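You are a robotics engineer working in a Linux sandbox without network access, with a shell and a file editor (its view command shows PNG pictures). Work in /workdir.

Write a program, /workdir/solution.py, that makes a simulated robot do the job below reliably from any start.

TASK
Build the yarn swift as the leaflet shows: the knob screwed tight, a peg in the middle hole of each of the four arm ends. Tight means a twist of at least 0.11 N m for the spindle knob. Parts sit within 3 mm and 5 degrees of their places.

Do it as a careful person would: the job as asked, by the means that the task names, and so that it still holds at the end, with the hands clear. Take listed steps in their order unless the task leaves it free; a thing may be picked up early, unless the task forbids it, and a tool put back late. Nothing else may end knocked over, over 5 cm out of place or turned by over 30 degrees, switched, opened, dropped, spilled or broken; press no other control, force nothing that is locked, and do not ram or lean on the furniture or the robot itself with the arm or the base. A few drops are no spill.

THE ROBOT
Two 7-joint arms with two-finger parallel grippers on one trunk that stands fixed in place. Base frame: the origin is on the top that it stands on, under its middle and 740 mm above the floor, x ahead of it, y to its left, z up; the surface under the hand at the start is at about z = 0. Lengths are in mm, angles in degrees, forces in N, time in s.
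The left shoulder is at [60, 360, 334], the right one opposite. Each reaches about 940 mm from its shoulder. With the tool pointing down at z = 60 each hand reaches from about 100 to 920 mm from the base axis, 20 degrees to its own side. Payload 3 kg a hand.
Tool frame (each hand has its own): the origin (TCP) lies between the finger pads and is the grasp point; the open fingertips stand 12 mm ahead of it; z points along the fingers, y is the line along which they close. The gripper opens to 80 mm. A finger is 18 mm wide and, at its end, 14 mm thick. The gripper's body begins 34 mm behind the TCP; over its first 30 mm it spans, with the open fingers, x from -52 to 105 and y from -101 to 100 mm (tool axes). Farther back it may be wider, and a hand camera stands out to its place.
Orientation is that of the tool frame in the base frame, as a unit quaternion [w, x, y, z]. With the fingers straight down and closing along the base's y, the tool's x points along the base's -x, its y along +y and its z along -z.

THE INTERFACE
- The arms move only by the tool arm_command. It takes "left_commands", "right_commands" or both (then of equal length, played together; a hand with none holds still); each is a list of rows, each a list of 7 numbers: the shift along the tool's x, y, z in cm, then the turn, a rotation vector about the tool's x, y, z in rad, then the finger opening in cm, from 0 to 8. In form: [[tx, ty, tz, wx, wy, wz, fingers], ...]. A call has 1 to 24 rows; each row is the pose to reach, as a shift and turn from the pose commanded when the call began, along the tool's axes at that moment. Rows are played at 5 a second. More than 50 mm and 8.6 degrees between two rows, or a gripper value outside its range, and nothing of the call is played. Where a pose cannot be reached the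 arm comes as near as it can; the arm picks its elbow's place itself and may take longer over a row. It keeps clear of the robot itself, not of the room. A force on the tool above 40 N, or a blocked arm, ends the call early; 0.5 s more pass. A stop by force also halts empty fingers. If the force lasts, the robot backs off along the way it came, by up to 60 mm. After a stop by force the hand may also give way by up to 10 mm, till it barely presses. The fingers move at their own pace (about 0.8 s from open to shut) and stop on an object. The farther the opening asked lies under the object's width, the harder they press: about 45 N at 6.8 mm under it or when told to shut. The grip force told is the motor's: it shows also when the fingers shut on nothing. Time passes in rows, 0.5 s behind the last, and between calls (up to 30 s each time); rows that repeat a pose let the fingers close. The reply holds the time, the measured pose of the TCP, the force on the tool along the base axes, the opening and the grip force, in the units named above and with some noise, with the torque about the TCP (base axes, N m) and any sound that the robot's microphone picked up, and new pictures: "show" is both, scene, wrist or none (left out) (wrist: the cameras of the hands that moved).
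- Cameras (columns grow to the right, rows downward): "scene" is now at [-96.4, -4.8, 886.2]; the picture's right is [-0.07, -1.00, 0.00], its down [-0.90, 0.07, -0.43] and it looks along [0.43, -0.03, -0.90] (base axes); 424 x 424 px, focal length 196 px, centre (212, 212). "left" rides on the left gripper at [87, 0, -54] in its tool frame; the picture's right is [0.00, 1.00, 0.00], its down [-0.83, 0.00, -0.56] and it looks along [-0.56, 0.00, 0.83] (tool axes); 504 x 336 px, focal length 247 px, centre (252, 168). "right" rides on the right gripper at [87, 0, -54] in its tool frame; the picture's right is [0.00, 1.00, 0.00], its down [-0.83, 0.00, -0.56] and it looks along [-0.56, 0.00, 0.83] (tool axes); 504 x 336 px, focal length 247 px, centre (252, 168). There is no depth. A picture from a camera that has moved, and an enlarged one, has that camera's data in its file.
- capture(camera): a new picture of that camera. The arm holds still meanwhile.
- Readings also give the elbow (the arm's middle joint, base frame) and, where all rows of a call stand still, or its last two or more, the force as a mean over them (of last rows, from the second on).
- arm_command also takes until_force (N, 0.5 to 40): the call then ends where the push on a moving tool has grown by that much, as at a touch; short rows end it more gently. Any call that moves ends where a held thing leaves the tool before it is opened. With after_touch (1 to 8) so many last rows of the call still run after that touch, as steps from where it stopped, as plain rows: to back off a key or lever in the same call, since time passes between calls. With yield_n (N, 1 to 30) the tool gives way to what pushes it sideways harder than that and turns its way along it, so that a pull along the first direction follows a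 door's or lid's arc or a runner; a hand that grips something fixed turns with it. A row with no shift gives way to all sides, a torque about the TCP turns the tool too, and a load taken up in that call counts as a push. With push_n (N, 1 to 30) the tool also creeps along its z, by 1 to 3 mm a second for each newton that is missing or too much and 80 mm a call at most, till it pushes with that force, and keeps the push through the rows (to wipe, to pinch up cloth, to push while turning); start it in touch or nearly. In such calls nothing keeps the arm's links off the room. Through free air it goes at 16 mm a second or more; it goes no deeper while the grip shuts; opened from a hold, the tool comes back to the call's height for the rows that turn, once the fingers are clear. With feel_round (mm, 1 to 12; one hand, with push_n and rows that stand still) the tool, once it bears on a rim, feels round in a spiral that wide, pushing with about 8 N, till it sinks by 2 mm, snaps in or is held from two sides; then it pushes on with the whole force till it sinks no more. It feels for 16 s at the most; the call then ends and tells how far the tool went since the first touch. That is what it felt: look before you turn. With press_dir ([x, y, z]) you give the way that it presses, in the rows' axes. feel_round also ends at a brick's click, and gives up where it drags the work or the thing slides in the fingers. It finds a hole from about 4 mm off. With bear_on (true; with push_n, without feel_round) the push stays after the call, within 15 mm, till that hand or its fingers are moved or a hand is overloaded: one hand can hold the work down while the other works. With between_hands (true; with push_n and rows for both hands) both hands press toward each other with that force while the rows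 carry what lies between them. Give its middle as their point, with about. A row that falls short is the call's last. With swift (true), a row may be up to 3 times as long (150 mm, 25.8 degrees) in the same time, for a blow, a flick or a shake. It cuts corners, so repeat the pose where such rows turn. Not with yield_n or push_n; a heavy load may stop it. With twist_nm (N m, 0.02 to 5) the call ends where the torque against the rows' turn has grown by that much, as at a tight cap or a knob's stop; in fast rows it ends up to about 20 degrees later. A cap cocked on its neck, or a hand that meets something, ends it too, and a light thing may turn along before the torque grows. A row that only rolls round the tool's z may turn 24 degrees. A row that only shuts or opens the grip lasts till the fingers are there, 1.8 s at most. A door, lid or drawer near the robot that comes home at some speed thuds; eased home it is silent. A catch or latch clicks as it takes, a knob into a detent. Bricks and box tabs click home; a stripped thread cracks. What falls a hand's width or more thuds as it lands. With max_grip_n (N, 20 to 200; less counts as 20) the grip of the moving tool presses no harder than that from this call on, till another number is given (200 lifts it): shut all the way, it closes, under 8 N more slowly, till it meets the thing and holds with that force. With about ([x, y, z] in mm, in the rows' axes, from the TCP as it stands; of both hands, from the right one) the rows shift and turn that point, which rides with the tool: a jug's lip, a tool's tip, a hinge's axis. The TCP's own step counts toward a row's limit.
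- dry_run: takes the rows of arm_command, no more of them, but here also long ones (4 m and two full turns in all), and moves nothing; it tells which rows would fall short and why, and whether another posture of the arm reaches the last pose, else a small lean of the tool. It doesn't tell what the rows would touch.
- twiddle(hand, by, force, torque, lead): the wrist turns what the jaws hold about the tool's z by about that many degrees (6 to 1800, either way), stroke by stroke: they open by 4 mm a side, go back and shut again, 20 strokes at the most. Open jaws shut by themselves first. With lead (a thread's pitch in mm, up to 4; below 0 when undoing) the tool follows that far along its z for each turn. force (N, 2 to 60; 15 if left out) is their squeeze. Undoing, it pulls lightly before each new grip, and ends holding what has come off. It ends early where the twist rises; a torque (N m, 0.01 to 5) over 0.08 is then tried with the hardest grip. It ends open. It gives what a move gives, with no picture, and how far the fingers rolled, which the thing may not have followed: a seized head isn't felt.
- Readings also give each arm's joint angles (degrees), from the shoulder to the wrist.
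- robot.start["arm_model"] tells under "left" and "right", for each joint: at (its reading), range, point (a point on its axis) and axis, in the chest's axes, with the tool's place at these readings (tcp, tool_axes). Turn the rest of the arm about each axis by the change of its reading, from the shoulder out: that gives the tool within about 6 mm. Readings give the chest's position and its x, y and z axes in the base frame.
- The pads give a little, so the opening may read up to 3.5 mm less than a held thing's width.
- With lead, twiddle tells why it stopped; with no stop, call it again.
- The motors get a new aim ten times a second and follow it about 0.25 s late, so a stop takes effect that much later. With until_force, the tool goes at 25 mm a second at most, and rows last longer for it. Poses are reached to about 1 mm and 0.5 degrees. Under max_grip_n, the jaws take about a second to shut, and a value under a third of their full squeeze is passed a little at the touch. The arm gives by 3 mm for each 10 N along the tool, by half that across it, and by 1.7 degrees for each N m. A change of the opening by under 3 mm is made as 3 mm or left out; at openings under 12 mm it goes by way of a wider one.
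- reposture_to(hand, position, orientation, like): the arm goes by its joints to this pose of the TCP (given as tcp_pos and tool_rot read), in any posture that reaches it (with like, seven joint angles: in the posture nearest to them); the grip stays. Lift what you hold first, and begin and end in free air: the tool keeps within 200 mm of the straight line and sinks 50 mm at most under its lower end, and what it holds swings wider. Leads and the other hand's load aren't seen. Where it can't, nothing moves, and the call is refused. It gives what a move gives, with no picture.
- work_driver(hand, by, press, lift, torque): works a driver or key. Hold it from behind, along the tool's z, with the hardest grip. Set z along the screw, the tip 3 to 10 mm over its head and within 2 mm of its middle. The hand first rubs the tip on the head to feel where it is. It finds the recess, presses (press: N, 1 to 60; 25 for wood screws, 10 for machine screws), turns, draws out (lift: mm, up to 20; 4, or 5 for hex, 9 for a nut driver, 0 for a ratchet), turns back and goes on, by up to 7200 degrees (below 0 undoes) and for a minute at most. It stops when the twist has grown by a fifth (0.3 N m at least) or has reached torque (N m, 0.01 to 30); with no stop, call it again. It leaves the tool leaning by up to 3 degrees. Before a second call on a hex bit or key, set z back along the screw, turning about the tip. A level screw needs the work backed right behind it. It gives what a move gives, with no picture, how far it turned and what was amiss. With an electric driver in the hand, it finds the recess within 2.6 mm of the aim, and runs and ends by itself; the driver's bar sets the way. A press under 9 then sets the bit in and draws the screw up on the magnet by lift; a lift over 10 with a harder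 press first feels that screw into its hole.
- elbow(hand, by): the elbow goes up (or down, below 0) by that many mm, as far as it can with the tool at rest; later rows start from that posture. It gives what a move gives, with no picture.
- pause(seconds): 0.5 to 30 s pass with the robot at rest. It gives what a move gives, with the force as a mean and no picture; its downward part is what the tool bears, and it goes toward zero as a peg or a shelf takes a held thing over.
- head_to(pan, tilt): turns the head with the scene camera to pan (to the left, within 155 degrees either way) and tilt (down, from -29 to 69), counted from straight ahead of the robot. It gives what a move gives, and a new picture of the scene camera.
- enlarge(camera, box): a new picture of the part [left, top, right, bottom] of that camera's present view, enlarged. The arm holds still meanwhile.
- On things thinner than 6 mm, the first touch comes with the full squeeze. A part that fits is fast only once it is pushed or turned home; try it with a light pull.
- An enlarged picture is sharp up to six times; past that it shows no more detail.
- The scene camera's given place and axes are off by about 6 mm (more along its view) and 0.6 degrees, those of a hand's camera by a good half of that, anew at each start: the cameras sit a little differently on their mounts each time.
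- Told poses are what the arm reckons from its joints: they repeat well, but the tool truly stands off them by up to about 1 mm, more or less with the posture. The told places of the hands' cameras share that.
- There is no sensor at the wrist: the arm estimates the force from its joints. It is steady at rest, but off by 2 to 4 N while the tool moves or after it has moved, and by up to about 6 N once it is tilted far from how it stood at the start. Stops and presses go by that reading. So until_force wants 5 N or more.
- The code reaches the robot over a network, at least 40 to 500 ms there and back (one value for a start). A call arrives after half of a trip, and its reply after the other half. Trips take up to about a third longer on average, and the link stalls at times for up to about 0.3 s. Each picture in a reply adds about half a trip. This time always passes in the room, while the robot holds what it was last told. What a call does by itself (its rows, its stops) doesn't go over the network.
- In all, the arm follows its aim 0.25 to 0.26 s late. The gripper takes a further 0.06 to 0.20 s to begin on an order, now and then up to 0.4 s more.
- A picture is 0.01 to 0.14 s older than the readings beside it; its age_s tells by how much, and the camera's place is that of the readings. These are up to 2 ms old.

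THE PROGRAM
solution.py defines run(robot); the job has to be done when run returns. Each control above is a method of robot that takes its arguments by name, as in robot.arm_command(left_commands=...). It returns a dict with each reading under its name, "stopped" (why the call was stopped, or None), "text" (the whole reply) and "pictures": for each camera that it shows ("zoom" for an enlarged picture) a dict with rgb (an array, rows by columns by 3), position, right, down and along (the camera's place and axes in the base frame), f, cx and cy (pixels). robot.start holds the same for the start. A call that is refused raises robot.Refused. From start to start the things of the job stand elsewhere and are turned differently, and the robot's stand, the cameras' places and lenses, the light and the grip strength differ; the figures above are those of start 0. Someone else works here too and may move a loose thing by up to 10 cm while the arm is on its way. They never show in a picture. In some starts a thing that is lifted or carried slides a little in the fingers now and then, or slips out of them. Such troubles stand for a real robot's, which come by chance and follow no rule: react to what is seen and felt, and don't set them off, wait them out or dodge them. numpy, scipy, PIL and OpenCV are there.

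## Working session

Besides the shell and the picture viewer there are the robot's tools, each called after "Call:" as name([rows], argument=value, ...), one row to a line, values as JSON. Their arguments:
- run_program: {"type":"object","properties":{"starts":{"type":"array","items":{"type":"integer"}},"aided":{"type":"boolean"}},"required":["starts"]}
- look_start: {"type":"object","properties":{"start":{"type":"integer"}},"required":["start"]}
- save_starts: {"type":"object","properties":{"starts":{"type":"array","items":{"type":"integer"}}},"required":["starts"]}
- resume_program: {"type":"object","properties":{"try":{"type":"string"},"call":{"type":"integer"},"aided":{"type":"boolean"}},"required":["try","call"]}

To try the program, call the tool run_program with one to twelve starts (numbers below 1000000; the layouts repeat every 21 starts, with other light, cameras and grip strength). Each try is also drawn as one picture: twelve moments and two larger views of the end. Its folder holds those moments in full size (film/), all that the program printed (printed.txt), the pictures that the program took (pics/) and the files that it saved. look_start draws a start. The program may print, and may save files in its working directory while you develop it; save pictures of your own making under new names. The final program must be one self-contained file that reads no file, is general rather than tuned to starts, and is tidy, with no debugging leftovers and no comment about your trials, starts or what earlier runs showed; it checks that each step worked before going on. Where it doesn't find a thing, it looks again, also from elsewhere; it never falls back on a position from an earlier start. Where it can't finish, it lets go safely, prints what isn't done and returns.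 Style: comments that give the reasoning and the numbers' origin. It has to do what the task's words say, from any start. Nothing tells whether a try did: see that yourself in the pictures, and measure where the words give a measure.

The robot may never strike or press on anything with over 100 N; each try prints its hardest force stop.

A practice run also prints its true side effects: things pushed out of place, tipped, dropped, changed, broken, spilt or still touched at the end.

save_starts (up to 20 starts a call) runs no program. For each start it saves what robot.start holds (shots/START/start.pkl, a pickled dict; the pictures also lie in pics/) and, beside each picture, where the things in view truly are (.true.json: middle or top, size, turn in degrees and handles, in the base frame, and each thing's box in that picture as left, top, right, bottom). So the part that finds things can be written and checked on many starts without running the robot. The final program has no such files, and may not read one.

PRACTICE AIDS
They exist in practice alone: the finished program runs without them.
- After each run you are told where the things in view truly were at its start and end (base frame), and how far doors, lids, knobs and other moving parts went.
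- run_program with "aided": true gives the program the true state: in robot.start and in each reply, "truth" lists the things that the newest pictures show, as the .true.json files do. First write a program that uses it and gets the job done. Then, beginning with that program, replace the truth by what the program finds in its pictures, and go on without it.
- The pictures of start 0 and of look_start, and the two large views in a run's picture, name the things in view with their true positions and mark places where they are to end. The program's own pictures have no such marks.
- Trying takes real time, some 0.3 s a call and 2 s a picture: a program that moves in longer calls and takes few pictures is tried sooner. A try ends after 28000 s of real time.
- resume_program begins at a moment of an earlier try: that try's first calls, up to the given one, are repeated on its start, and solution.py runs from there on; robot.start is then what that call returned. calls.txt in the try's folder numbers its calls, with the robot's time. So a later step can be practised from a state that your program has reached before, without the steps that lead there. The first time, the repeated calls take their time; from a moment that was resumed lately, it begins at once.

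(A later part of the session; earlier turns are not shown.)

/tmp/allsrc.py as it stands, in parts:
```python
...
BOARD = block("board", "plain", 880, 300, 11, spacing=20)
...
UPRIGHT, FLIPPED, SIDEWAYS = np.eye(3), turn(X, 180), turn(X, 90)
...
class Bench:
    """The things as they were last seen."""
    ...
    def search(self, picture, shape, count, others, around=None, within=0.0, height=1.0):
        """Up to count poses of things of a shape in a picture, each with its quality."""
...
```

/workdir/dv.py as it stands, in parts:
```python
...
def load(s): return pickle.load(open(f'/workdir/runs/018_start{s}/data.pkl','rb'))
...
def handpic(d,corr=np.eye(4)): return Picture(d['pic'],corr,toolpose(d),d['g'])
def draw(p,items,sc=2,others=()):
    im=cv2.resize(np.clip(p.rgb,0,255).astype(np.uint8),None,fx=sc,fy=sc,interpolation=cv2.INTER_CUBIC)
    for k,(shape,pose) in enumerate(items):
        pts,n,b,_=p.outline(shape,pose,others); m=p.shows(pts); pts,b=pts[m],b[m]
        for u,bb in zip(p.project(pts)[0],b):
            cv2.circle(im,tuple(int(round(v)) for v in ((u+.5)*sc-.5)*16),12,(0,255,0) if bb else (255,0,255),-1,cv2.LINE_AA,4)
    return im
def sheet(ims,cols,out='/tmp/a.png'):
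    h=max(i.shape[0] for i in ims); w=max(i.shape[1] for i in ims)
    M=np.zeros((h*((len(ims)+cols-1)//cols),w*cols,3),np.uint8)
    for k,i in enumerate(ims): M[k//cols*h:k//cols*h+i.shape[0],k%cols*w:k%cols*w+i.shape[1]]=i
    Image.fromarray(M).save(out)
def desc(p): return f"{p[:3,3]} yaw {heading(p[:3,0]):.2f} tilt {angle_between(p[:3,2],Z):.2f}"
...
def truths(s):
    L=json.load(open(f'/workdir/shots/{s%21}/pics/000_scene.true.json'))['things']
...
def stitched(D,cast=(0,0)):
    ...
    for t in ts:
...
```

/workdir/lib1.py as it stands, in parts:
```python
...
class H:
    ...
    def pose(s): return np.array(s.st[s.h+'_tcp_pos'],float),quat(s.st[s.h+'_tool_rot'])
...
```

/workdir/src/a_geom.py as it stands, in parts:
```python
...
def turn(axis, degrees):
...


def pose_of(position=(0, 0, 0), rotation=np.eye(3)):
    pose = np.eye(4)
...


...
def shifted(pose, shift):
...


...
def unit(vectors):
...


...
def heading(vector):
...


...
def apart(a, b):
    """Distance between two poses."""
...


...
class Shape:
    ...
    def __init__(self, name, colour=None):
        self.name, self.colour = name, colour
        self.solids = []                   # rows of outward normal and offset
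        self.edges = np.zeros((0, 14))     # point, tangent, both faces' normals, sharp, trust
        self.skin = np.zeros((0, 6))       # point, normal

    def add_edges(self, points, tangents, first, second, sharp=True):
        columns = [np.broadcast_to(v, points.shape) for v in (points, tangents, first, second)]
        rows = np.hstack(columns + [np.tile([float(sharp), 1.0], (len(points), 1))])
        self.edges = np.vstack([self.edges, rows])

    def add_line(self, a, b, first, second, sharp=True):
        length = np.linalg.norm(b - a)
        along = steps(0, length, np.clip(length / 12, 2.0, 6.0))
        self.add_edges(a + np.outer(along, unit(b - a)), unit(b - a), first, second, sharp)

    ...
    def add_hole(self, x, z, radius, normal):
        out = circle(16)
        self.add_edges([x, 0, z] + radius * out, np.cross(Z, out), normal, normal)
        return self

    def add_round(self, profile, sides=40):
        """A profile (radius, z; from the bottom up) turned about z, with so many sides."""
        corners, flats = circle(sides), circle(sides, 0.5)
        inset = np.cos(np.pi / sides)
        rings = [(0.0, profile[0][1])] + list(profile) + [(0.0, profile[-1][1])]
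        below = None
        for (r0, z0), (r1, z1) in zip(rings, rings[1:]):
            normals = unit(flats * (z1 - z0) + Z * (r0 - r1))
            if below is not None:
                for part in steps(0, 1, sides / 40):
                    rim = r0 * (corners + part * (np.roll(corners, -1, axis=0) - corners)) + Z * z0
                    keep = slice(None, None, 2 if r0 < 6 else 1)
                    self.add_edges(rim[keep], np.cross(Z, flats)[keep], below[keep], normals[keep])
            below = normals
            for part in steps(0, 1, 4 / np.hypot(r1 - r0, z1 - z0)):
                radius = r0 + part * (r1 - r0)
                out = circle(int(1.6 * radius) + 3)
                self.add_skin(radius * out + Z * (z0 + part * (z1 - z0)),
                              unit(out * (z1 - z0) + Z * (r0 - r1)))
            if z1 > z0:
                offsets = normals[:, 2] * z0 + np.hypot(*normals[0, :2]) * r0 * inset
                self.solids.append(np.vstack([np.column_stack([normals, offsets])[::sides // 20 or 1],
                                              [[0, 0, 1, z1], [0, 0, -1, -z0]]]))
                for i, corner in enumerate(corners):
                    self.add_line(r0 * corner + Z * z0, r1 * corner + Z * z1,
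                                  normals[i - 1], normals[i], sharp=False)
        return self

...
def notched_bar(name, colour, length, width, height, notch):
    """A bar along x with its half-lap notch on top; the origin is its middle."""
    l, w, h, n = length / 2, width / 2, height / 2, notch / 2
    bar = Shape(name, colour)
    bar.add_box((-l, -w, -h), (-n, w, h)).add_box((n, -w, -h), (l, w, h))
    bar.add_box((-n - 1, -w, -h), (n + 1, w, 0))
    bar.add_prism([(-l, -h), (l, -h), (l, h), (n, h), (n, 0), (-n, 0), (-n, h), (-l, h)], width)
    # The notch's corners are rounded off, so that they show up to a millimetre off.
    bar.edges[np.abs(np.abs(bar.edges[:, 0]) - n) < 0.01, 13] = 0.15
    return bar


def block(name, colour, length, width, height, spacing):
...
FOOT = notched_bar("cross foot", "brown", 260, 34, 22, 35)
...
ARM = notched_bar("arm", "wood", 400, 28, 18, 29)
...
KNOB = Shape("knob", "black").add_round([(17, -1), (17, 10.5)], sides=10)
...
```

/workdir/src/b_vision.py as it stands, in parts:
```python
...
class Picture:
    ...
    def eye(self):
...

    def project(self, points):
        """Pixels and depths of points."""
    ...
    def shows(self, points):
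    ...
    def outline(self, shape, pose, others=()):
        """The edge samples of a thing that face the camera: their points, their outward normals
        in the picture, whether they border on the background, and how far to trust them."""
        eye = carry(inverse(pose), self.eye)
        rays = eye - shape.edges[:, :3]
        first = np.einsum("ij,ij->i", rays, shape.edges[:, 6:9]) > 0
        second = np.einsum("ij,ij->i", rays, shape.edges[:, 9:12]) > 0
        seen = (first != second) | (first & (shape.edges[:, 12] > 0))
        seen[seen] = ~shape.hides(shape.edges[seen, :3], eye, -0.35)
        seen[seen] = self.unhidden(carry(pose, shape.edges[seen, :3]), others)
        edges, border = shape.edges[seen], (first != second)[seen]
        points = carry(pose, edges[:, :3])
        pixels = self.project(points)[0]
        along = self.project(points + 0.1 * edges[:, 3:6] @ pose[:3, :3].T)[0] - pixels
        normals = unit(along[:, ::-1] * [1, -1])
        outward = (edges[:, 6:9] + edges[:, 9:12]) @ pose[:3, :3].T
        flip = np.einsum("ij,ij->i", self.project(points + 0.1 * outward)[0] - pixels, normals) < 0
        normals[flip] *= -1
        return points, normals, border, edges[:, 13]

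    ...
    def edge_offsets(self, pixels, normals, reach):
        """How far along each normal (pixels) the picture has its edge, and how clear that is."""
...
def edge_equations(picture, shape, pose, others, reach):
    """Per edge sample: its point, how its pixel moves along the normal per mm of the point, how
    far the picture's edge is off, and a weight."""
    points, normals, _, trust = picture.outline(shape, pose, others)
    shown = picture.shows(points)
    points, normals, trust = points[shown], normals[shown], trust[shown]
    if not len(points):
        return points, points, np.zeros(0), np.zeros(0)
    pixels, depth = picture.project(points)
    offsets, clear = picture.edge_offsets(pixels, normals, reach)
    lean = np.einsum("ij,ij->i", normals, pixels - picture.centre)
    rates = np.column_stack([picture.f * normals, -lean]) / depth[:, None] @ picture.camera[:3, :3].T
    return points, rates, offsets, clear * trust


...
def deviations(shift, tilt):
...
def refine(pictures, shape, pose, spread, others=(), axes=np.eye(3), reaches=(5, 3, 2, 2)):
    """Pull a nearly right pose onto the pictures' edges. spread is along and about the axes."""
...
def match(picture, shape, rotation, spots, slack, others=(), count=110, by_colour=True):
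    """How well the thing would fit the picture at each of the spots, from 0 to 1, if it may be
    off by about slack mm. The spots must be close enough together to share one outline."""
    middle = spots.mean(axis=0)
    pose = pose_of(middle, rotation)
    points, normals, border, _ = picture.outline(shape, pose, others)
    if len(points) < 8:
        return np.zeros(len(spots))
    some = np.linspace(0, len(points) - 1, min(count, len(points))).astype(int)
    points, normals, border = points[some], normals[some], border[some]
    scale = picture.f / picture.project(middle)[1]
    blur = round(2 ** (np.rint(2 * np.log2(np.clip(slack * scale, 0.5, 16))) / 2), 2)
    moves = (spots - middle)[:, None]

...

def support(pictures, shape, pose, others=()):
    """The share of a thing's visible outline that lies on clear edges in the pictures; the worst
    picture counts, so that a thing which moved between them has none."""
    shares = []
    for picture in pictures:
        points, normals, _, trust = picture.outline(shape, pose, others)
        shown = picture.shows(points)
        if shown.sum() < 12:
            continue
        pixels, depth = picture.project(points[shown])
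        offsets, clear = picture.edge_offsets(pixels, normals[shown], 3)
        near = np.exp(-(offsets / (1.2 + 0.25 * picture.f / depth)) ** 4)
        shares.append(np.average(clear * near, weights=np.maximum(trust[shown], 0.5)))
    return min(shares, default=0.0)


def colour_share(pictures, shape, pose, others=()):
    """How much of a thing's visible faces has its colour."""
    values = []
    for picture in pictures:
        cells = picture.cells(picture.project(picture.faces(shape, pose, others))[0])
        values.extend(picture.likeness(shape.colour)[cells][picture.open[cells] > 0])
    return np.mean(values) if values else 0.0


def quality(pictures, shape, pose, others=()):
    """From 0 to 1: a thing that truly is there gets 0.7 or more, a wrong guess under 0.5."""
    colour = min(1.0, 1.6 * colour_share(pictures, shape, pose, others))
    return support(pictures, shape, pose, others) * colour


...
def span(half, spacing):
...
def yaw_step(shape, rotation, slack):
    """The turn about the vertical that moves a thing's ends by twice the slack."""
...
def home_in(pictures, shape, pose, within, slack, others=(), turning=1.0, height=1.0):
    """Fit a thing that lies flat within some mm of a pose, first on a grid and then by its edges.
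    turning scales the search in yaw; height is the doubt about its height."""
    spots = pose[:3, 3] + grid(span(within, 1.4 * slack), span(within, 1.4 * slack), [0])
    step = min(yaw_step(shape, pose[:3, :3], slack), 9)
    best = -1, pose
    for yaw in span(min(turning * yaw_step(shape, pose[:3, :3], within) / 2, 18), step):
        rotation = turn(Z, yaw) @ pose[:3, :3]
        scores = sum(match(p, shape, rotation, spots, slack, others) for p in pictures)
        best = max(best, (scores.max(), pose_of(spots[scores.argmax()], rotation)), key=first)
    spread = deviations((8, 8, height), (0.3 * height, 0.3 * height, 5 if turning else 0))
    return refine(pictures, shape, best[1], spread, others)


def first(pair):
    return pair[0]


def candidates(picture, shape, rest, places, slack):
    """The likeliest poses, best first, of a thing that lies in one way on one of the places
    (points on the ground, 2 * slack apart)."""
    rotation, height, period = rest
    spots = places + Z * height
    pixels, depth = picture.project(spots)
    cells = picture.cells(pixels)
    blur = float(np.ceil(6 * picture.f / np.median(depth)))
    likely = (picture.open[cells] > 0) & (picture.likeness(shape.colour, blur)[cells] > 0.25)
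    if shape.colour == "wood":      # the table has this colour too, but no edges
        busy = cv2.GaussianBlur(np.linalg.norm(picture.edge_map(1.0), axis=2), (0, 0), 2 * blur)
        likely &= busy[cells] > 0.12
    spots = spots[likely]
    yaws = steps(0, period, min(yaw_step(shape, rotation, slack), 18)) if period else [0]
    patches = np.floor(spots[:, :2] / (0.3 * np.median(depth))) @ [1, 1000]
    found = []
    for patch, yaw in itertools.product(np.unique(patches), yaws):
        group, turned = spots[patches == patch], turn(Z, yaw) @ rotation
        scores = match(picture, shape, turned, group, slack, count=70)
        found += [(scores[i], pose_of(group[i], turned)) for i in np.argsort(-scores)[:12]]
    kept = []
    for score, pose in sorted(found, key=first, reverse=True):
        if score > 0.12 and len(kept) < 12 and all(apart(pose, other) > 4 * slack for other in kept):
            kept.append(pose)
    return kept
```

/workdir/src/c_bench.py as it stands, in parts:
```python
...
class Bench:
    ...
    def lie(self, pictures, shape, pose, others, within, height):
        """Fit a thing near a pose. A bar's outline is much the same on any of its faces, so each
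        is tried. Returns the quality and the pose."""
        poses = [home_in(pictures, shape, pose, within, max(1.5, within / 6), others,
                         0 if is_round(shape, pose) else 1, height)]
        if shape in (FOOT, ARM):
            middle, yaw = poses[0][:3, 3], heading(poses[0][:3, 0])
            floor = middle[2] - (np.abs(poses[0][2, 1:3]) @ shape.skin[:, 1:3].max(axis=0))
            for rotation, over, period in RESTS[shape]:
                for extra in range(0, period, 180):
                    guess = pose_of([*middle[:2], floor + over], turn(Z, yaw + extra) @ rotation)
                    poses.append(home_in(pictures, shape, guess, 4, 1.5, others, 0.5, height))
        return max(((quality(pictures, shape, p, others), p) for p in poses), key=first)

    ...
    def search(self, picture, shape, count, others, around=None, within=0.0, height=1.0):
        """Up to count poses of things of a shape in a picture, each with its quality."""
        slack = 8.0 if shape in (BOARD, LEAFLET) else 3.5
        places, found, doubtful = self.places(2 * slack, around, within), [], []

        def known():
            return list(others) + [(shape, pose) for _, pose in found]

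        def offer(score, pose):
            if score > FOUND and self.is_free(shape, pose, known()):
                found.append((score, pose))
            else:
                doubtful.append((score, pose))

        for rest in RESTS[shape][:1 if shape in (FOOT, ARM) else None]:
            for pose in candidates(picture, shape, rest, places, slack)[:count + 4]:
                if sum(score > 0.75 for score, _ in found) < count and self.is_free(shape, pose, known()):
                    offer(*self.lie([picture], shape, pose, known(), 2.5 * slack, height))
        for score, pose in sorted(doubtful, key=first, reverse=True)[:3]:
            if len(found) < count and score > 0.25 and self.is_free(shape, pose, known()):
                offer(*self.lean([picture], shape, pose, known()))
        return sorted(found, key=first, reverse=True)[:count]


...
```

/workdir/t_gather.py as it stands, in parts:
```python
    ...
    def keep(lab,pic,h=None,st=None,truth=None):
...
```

```bash
cd /workdir; python3 - <<'E'
v=open('src/b_vision.py').read()
i=v.index('def support('); j=v.index('def colour_share')
v=v[:i]+'''def hits(picture, shape, pose, others=()):
    """For each visible edge sample, whether it lies on a clear edge (0 to 1), and its weight."""
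    points, normals, _, _, weight = picture.outline(shape, pose, others)
    shown = picture.shows(points)
    if shown.sum() < 12:
        return np.zeros(0), np.zeros(0)
    pixels, depth = picture.project(points[shown])
    offsets, clear = picture.edge_offsets(pixels, normals[shown], 3)
    return clear * np.exp(-(offsets / (1.2 + 0.25 * picture.f / depth)) ** 4), weight[shown]


def support(pictures, shape, pose, others=()):
    """The share of a thing's visible outline that lies on clear edges. The worst picture counts,
    so that a thing which moved between the pictures has little."""
    tallies = [hits(picture, shape, pose, others) for picture in pictures]
    return min((np.average(hit, weights=weight) for hit, weight in tallies if len(hit)), default=0.0)


def likeliest(pictures, shape, poses, others=()):
    """Of several poses of one thing, the one with most edges found less edges missing."""
    def evidence(pose):
        return sum((hit - 0.5) @ weight for hit, weight in
                   (hits(picture, shape, pose, others) for picture in pictures))
    return max(poses, key=evidence)


'''+v[j:]
v=v.replace("return points, normals, border, edges[:, 13]","return points, normals, border, edges[:, 13], edges[:, 14]")
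v=v.replace("points, normals, _, trust = picture.outline","points, normals, _, trust, _ = picture.outline").replace("points, normals, border, _ = picture.outline","points, normals, border, _, _ = picture.outline")
v=v.replace("min(1.0, 1.6 * colour_share(","min(1.0, (3.0 if shape is KNOB else 1.6) * colour_share(")
open('src/b_vision.py','w').write(v)
s=open('src/a_geom.py').read()
s=s.replace("np.zeros((0, 14))     # point, tangent, both faces' normals, sharp, trust","np.zeros((0, 15))     # point, tangent, both faces' normals, sharp, trust, weight").replace("[float(sharp), 1.0]","[float(sharp), 1.0, 1.0]")
s=s.replace('''13] = 0.15
''','''13] = 0.15
    # The long edges say nothing about where along its length the bar lies.
    bar.edges[(np.abs(bar.edges[:, 3]) > 0.99) & (np.abs(bar.edges[:, 0]) > n), 14] = 0.5
''')
open('src/a_geom.py','w').write(s)
c=open('src/c_bench.py').read()
c=c.replace('''        is tried. Returns the quality and the pose."""''','''        is tried, and an arm's holes also match when it is one hole off."""''')
c=c.replace('''        if shape in (FOOT, ARM):
            middle, yaw = poses[0][:3, 3], heading(poses[0][:3, 0])
            floor = middle[2] - (np.abs(poses[0][2, 1:3]) @ shape.skin[:, 1:3].max(axis=0))
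''','''        if shape is ARM:
            poses += [home_in(pictures, shape, shifted(poses[0], off * poses[0][:3, 0]), 3, 1.5,
                              others, 0.5, height) for off in (-60, -30, 30, 60)]
        if shape in (FOOT, ARM):
            best = likeliest(pictures, shape, poses, others)
            middle, yaw = best[:3, 3], heading(best[:3, 0])
            floor = middle[2] - np.abs(best[2, 1:3]) @ shape.skin[:, 1:3].max(axis=0)
''')
c=c.replace("        return max(((quality(pictures, shape, p, others), p) for p in poses), key=first)","        return likeliest(pictures, shape, poses, others)")
c=c.replace('''        def offer(score, pose):
''','''        def offer(pose):
            score = quality([picture], shape, pose, known())
''').replace("offer(*self","offer(self")
open('src/c_bench.py','w').write(c)
d=open('dv.py').read().replace("pts,n,b,_=p.outline","pts,n,b,_,_=p.outline"); open('dv.py','w').write(d)
E
python3 t7.py | sed 's/\[[^]]*\]//g'; python3 t9.py
```

```text
1 board 0.73 19mm 1  leafl 0.90 0mm 0  foot  0.89 18mm 0  cross 0.86 18mm 1  arm 0.93 18mm 0 arm 0.89 20mm 0  peg 0.82 17mm 0 peg 0.81 17mm 0 peg 0.80 17mm 1 peg 0.78 17mm 1  peg r 0.89 0mm 0  space 0.95 16mm 0  washe 0.87 18mm 0 washe 0.86 17mm 0  knob 0.79 19mm 0 
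8 board 0.84 11mm 0  leafl 0.73 0mm 0  foot  0.88 11mm 0  cross 0.91 11mm 1  arm 0.92 13mm 1 arm 0.90 12mm 1  peg 0.83 11mm 0 peg 0.82 11mm 0 peg 0.80 11mm 0 peg 0.79 12mm 0  peg r 0.93 0mm 0  space 0.95 13mm 1  washe 0.95 13mm 28 washe 0.91 12mm 0  knob 0.65 10mm 0 
26 board 0.80 8mm 0  leafl 0.97 0mm 0  foot  0.87 6mm 1  cross 0.90 7mm 0  arm 0.91 5mm 1 arm 0.90 6mm 0  peg 0.83 6mm 0 peg 0.82 6mm 0 peg 0.79 7mm 0 peg 0.77 7mm 0  peg r 0.88 0mm 0  space 0.96 8mm 0  washe 0.94 8mm 0 washe 0.92 8mm 0  knob 0.65 19mm 0 
27 board 0.77 3mm 1  leafl 0.88 0mm 0  foot  0.84 3mm 0  cross 0.87 5mm 1  arm 0.88 10mm 1 arm 0.86 4mm 1  peg 0.77 1mm 0 peg 0.77 2mm 1 peg 0.73 4mm 0 peg 0.71 3mm 1  peg r 0.81 0mm 0  space 0.89 5mm 0  washe 0.87 5mm 0 washe 0.86 3mm 0  knob 0.67 10mm 1 
49 board 0.84 7mm 0  leafl 0.88 0mm 0  foot  0.89 8mm 0  cross 0.91 7mm 0  arm 0.95 8mm 1 arm 0.92 9mm 1  peg 0.84 8mm 1 peg 0.80 9mm 0 peg 0.78 9mm 0 peg 0.75 9mm 0  peg r 0.90 0mm 0  space 0.96 11mm 1  washe 0.93 8mm 0 washe 0.86 9mm 0  knob 0.69 8mm 1 
23 board 0.78 7mm 0  leafl 0.93 0mm 0  foot  0.86 8mm 0  cross 0.89 12mm 0  arm 0.90 10mm 0 arm 0.85 5mm 0  peg 0.80 5mm 0 peg 0.80 5mm 1 peg 0.78 4mm 1 peg 0.77 5mm 0  peg r 0.86 0mm 0  space 0.93 11mm 1  washe 0.86 8mm 0 washe 0.81 5mm 0  knob 0.92 3mm 0 
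1 cross 0.97 [-0.1  0.2  0.4] 0 0.7s | space 0.90 [-0.6  0.4 -0.2] 0 0.1s | arm 0.94 [-0.3  0.1  1.1] 0 1.4s | washe 0.97 [-0.1  0.5  0.8] 0 0.0s | washe 0.97 [0.  0.1 0.8] 0 0.1s | arm 0.99 [0.2 0.3 0.3] 0 1.3s | knob 0.82 [-0.6  0.6 -0.4] 0 0.1s
8 cross 0.94 [-0.2  0.1 -1.1] 0 0.6s | space 0.83 [-0.4  0.1 -0.5] 0 0.1s | arm 0.94 [-0.3 -0.   0.1] 0 1.2s | washe 0.96 [-0.   0.   0.4] 0 0.0s | arm 0.97 [-0.2  0.4  0.8] 0 1.3s | washe 0.64 [ 0.1 -0.4 -8.4] 0 0.0s | knob 0.82 [-0.6  0.3 -0.6] 0 0.2s
26 cross 0.94 [-1.1  0.  -0.2] 0 0.6s | space 0.82 [-0.8 -0.3 -0.3] 0 0.1s | arm 0.93 [-0.8 -0.4  0.1] 0 1.4s | washe 0.97 [-0.7 -0.3  0.5] 0 0.0s | arm 0.72 [-0.7  0.5  1.5] 180 1.4s | knob 0.77 [-1.5  0.1 -0.6] 0 0.2s
27 cross 0.93 [-0.3 -0.1  0.5] 0 0.6s | space 0.81 [-0.6  0.1 -0.3] 0 0.1s | arm 0.94 [-0.3 -0.   0.7] 0 1.3s | washe 0.98 [-0.3  0.2  0.4] 0 0.0s | arm 0.99 [-0.3  0.1  0.9] 0 1.3s | washe 0.99 [-0.9 -0.4 -0.1] 0 0.0s
49 cross 0.91 [0.3 1.1 0.5] 0 0.6s | space 0.79 [ 0.1  0.9 -0.3] 0 0.1s | arm 0.91 [0.2 0.4 1.2] 0 1.2s | washe 0.93 [0.2 1.3 1.1] 0 0.0s | arm 0.90 [-0.3  1.2  1.5] 0 1.3s | washe 0.92 [-0.6  0.3  0.8] 0 0.0s | knob 0.84 [-0.9  0.6 -0.8] 0 0.2s
23 cross 0.95 [ 0.3 -0.1  1. ] 0 0.6s | space 0.85 [ 0.3 -0.  -0.4] 0 0.1s | arm 0.91 [0.4 0.1 1.6] 0 1.4s | washe 0.99 [ 0.4 -0.   0.6] 0 0.0s | arm 0.98 [0.3 0.4 0.9] 0 1.3s | washe 0.80 [ 0.  -0.5  0.3] 0 0.1s | knob 0.82 [ 0.1 -0.1 -0.8] 0 0.2s
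```

```bash
cd /workdir; cat > t10.py <<'E'
from dv import *
CAL=pickle.load(open('cal.pkl','rb')); ims=[]
def crop(p,S,T,r=35,sc=6,gain=1.7):
    q=p.rgb.copy(); p.rgb=np.clip(p.rgb*gain,0,255); im=draw(p,[(S,T)],sc); p.rgb=q
    u=(p.project(T[:3,3])[0]*sc).astype(int); return im[max(0,u[1]-r*sc):u[1]+r*sc,max(0,u[0]-r*sc):u[0]+r*sc]
for s in (8,26,27,49):
    D=load(s); p=stitched(D); W=truths(s); b=Bench(); b.board=[w for w in W if w[0] is BOARD][0][1]
    K=[w[1] for w in W if w[0] is KNOB][0]
    q,T=b.search(p,KNOB,1,[],K[:3,3],60,4)[0]; print(s,q,desc(T),support([p],KNOB,T),colour_share([p],KNOB,T)); ims.append(crop(p,KNOB,T,25,8))
D=load(26); d=[d for d in D if 'arm' in d['lab']][1]; p=handpic(d,CAL[26,'left']); W=truths(26)
T=[w[1] for w in W if w[0] is ARM and w[1][2,2]<0][0]; ims.append(crop(p,ARM,T,100,2,1)); 
for TT in (T,T@pose_of((0,0,0),FLIPPED)):
    TT=home_in([p],ARM,TT,4,1.5); h,w=hits(p,ARM,TT); print(desc(TT),(h-.5)@w,w.sum(),p.grain); ims.append(crop(p,ARM,TT,50,4,1))
sheet(ims,4)
E
python3 t10.py
```

```text
8 0.6489095912508883 [506.69 335.85  22.09] yaw 25.26 tilt 0.38 0.6489095912508883 0.8838246
26 0.6469025752411868 [497.56 272.46  21.57] yaw 25.10 tilt 0.45 0.6469025752411868 0.91799873
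27 0.6693373446614596 [505.76 275.58  20.74] yaw -5.47 tilt 1.13 0.6693373446614596 0.89016837
49 0.6886234337727097 [477.75 280.94  21.62] yaw -13.14 tilt 0.68 0.6886234337727097 0.8973002
[619.24 215.68  20.37] yaw 89.96 tilt 179.99 47.13934368119082 143.0 1.9852583885192872
[619.25 215.68  20.35] yaw 89.96 tilt 0.03 44.02722385376793 225.0 1.9852583885192872
```

View /tmp/a.png

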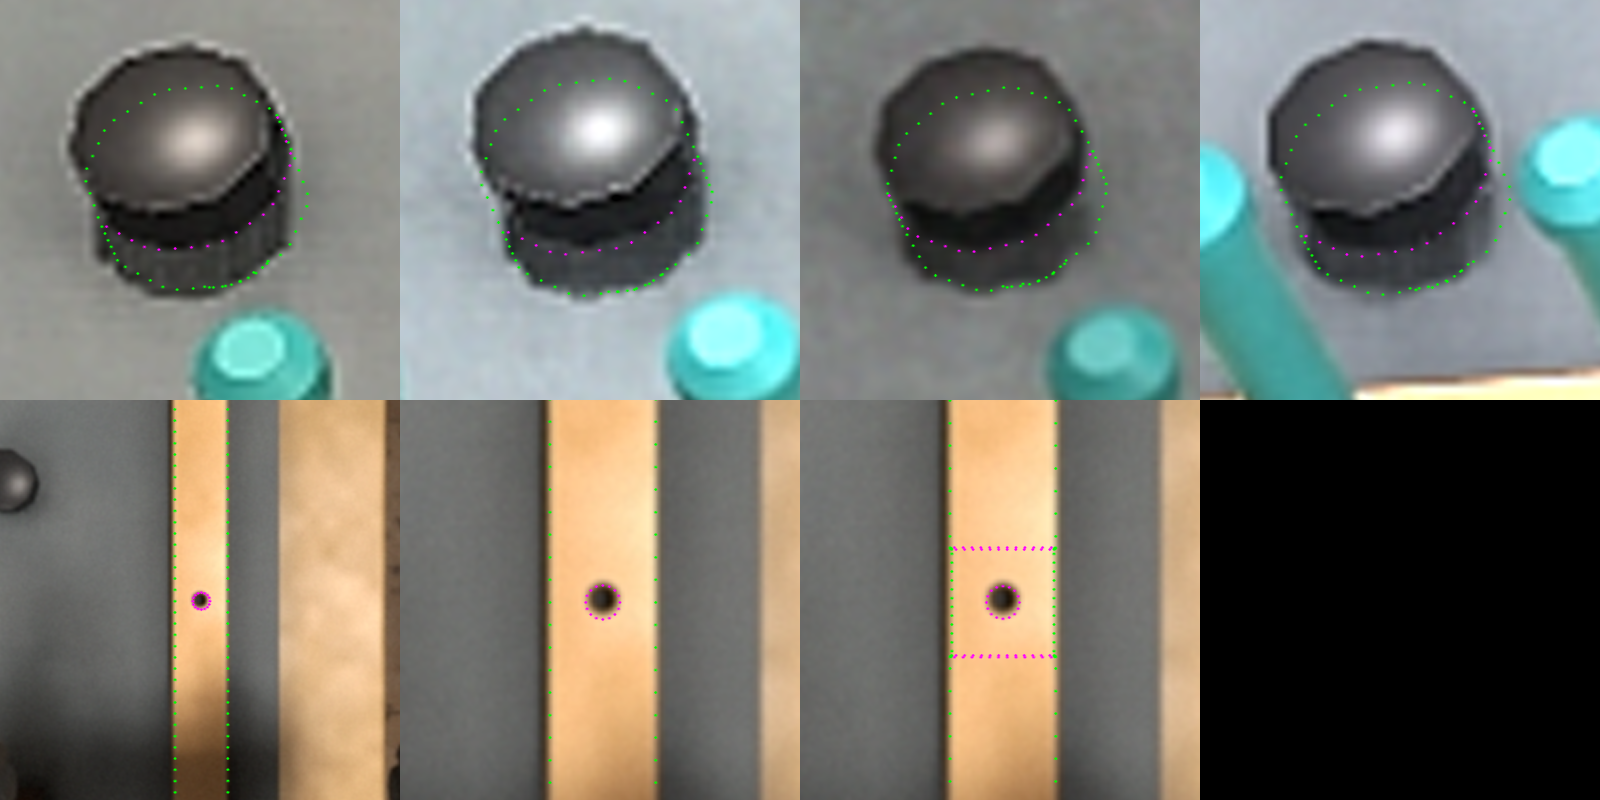

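```bash
cd /workdir; python3 - <<'E'
s=open('src/a_geom.py').read()
s=s.replace('''    def add_edges(self, points, tangents, first, second, sharp=True):
        columns = [np.broadcast_to(v, points.shape) for v in (points, tangents, first, second)]
        rows = np.hstack(columns + [np.tile([float(sharp), 1.0, 1.0], (len(points), 1))])''','''    def add_edges(self, points, tangents, near, far, length, sharp=True):
        columns = [np.broadcast_to(v, points.shape) for v in (points, tangents, near, far)]
        rows = np.hstack(columns + [np.tile([float(sharp), 1.0, length], (len(points), 1))])''')
s=s.replace("def add_line(self, a, b, first, second, sharp=True):","def add_line(self, a, b, near, far, sharp=True):")
s=s.replace("unit(b - a), first, second, sharp)","unit(b - a), near, far,\n                       length / len(along), sharp)")
s=s.replace("np.cross(Z, out), normal, normal)","np.cross(Z, out), normal, normal, radius / 2)")
s=s.replace('''                    keep = slice(None, None, 2 if r0 < 6 else 1)
                    self.add_edges(rim[keep], np.cross(Z, flats)[keep], below[keep], normals[keep])''','''                    keep = slice(None, None, 2 if r0 < 6 else 1)
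                    self.add_edges(rim[keep], np.cross(Z, flats)[keep], below[keep], normals[keep],
                                   2 * np.pi * r0 * keep.step / 40)''')
s=s.replace("(np.abs(bar.edges[:, 0]) > n), 14] = 0.5","(np.abs(bar.edges[:, 1]) > w - 0.01), 14] *= 0.3")
s=s.replace("sharp, trust, weight","sharp, trust, length")
open('src/a_geom.py','w').write(s)
v=open('src/b_vision.py').read()
v=v.replace("""        pixels = self.project(points)[0]
        along = self""","""        pixels, depth = self.project(points)
        along = self""")
v=v.replace("return points, normals, border, edges[:, 13], edges[:, 14]","""extent = np.linalg.norm(along, axis=1) * depth / (0.1 * self.f)
        return points, normals, border, edges[:, 13] * extent, edges[:, 14] * extent""")
v=v.replace("""        first = np.einsum("ij,ij->i", rays, shape.edges[:, 6:9]) > 0
        second = np.einsum("ij,ij->i", rays, shape.edges[:, 9:12]) > 0
        seen = (first != second) | (first & (shape.edges[:, 12] > 0))""","""        near = np.einsum("ij,ij->i", rays, shape.edges[:, 6:9]) > 0
        far = np.einsum("ij,ij->i", rays, shape.edges[:, 9:12]) > 0
        seen = (near != far) | (near & (shape.edges[:, 12] > 0))""").replace("(first != second)[seen]","(near != far)[seen]")
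i=v.index("    best = -1, pose\n"); j=v.index("def first(pair)")
v=v[:i]+'''    rotations = [turn(Z, yaw) @ pose[:3, :3]
                 for yaw in span(min(turning * yaw_step(shape, pose[:3, :3], within) / 2, 18), step)]
    spread = deviations((8, 8, height), (0.3 * height, 0.3 * height, 5 if turning else 0))
    return best_fit(pictures, shape, rotations, spots, slack, spread, others)


def best_fit(pictures, shape, rotations, spots, slack, spread, others=(), axes=np.eye(3)):
    """Try a thing at the spots in each rotation, pull the three best onto the edges (a shadow or
    a second edge may match nearly as well as the thing itself) and take the likeliest."""
    found = []
    for rotation in rotations:
        scores = sum(match(p, shape, rotation, spots, slack, others, by_colour=False) for p in pictures)
        found += [(scores[i], pose_of(spots[i], rotation)) for i in np.argsort(-scores)[:15]]
    reach = np.clip(2 * slack * pictures[0].f / pictures[0].project(spots[0])[1], 4, 12)
    poses = [refine(pictures, shape, pose, spread, others, axes, (reach, 0.6 * reach, 2, 2))
             for pose in spaced_out(found, 2.5 * slack, 3)]
    return likeliest(pictures, shape, poses, others)


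def spaced_out(found, distance, count):
    """The best of some scored poses, none closer than distance to a better one."""
    kept = []
    for _, pose in sorted(found, key=first, reverse=True):
        if len(kept) < count and all(apart(pose, other) > distance for other in kept):
            kept.append(pose)
    return kept


'''+v[j:]
i=v.index("    kept = []\n    for score, pose in sorted(found")
j=v.index("def quality") if v.index("def quality")>i else len(v)
v=v[:i]+"    return spaced_out([pair for pair in found if pair[0] > 0.12], 4 * slack, 12)\n"+v[j:]
open('src/b_vision.py','w').write(v)
E
python3 t7.py | sed 's/\[[^]]*\]//g'; python3 t9.py
```

```text
1 board 0.72 19mm 1  leafl 0.88 0mm 0  foot  0.89 18mm 0  cross 0.91 18mm 1  arm 0.95 18mm 0 arm 0.86 20mm 0  peg 0.84 17mm 0 peg 0.83 17mm 1 peg 0.83 17mm 0 peg 0.81 17mm 1  peg r 0.93 0mm 0  space 0.96 16mm 0  washe 0.87 18mm 0 washe 0.86 17mm 0  knob 0.76 19mm 0 
8 board 0.71 7mm 2  leafl 0.94 0mm 0  foot  0.88 11mm 0  cross 0.93 11mm 1  arm 0.94 13mm 1 arm 0.87 12mm 1  peg 0.86 11mm 0 peg 0.85 11mm 0 peg 0.84 11mm 0 peg 0.83 12mm 0  peg r 0.95 0mm 0  space 0.96 12mm 1  washe 0.95 14mm 28 washe 0.90 12mm 0  knob 0.95 10mm 0 
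26 board 0.80 8mm 0  leafl 0.96 0mm 0  foot  0.88 6mm 1  cross 0.92 7mm 0  arm 0.91 5mm 1 arm 0.87 6mm 0  peg 0.85 6mm 0 peg 0.84 6mm 0 peg 0.83 7mm 0 peg 0.82 8mm 0  peg r 0.92 0mm 0  space 0.96 8mm 0  washe 0.94 8mm 0 washe 0.91 8mm 0  knob 0.92 9mm 0 
27 board 0.76 3mm 1  leafl 0.85 0mm 0  foot  0.84 3mm 0  cross 0.89 6mm 1  arm 0.88 10mm 1 arm 0.83 4mm 1  peg 0.80 1mm 0 peg 0.80 2mm 1 peg 0.77 4mm 0 peg 0.76 3mm 0  peg r 0.86 0mm 0  space 0.90 5mm 0  washe 0.86 5mm 0 washe 0.85 3mm 0  knob 0.89 1mm 0 
49 board 0.68 8mm 1  leafl 0.85 0mm 0  foot  0.89 8mm 0  cross 0.94 7mm 0  arm 0.95 8mm 1 arm 0.92 9mm 1  peg 0.87 7mm 1 peg 0.83 9mm 0 peg 0.82 9mm 0 peg 0.79 9mm 0  peg r 0.94 0mm 0  space 0.97 12mm 1  washe 0.92 8mm 0 washe 0.85 9mm 0  knob 0.94 6mm 0 
23 board 0.75 6mm 0  leafl 0.91 0mm 0  foot  0.85 8mm 0  cross 0.91 12mm 0  arm 0.90 10mm 0 arm 0.84 4mm 0  peg 0.83 5mm 1 peg 0.83 5mm 0 peg 0.81 4mm 1 peg 0.81 5mm 0  peg r 0.91 0mm 0  space 0.93 11mm 1  washe 0.85 8mm 0 washe 0.79 5mm 0  knob 0.93 3mm 0 
1 cross 0.97 [-0.1  0.1  0.5] 0 0.8s | space 0.90 [-0.6  0.4 -0.2] 0 0.1s | arm 0.96 [-0.4  0.   1.1] 0 1.7s | washe 0.98 [-0.1  0.5  0.8] 0 0.1s | washe 0.98 [0.  0.1 0.8] 0 0.1s | arm 0.99 [0.2 0.3 0.3] 0 1.6s | knob 0.82 [-0.7  0.5 -0.4] 0 0.1s
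8 cross 0.95 [-0.2  0.1 -1.1] 0 0.8s | space 0.83 [-0.4  0.1 -0.5] 0 0.1s | arm 0.96 [-0.3 -0.1  0. ] 0 1.5s | washe 0.97 [-0.1  0.1  0.4] 0 0.1s | arm 0.97 [-0.2  0.6  1. ] 0 1.6s | washe 0.67 [ 0.2 -0.4 -8.4] 0 0.1s | knob 0.82 [-0.5  0.3 -0.6] 0 0.2s
26 cross 0.94 [-1.1  0.  -0.2] 0 0.8s | space 0.81 [-0.8 -0.2 -0.3] 0 0.1s | arm 0.96 [-0.8 -0.5  0.2] 0 1.8s | washe 0.98 [-0.7 -0.3  0.5] 0 0.1s | arm 0.85 [-0.8 -0.4  0.5] 0 1.7s | knob 0.77 [-1.5  0.1 -0.6] 0 0.2s
27 cross 0.93 [-0.3 -0.1  0.5] 0 0.8s | space 0.81 [-0.6  0.1 -0.3] 0 0.1s | arm 0.97 [-0.3 -0.1  0.7] 0 1.7s | washe 0.98 [-0.3  0.2  0.4] 0 0.1s | arm 0.99 [-0.3  0.1  0.9] 0 1.7s | washe 0.99 [-0.9 -0.4 -0.1] 0 0.1s
49 cross 0.92 [0.3 1.1 0.5] 0 0.8s | space 0.79 [ 0.1  0.9 -0.3] 0 0.1s | arm 0.92 [0.2 0.4 1.2] 0 1.5s | washe 0.94 [0.2 1.3 1.1] 0 0.1s | arm 0.92 [-0.3  0.6  1. ] 0 1.7s | washe 0.94 [-0.6  0.3  0.8] 0 0.1s | knob 0.84 [-0.9  0.6 -0.7] 0 0.2s
23 cross 0.96 [ 0.3 -0.1  1.2] 0 0.8s | space 0.85 [ 0.3 -0.  -0.4] 0 0.1s | arm 0.95 [0.4 0.  1.6] 0 1.7s | washe 0.99 [ 0.4 -0.   0.6] 0 0.1s | arm 0.98 [0.3 0.4 0.9] 0 1.7s | washe 0.80 [ 0.  -0.5  0.3] 0 0.1s | knob 0.82 [ 0.2 -0.1 -0.9] 0 0.2s
```

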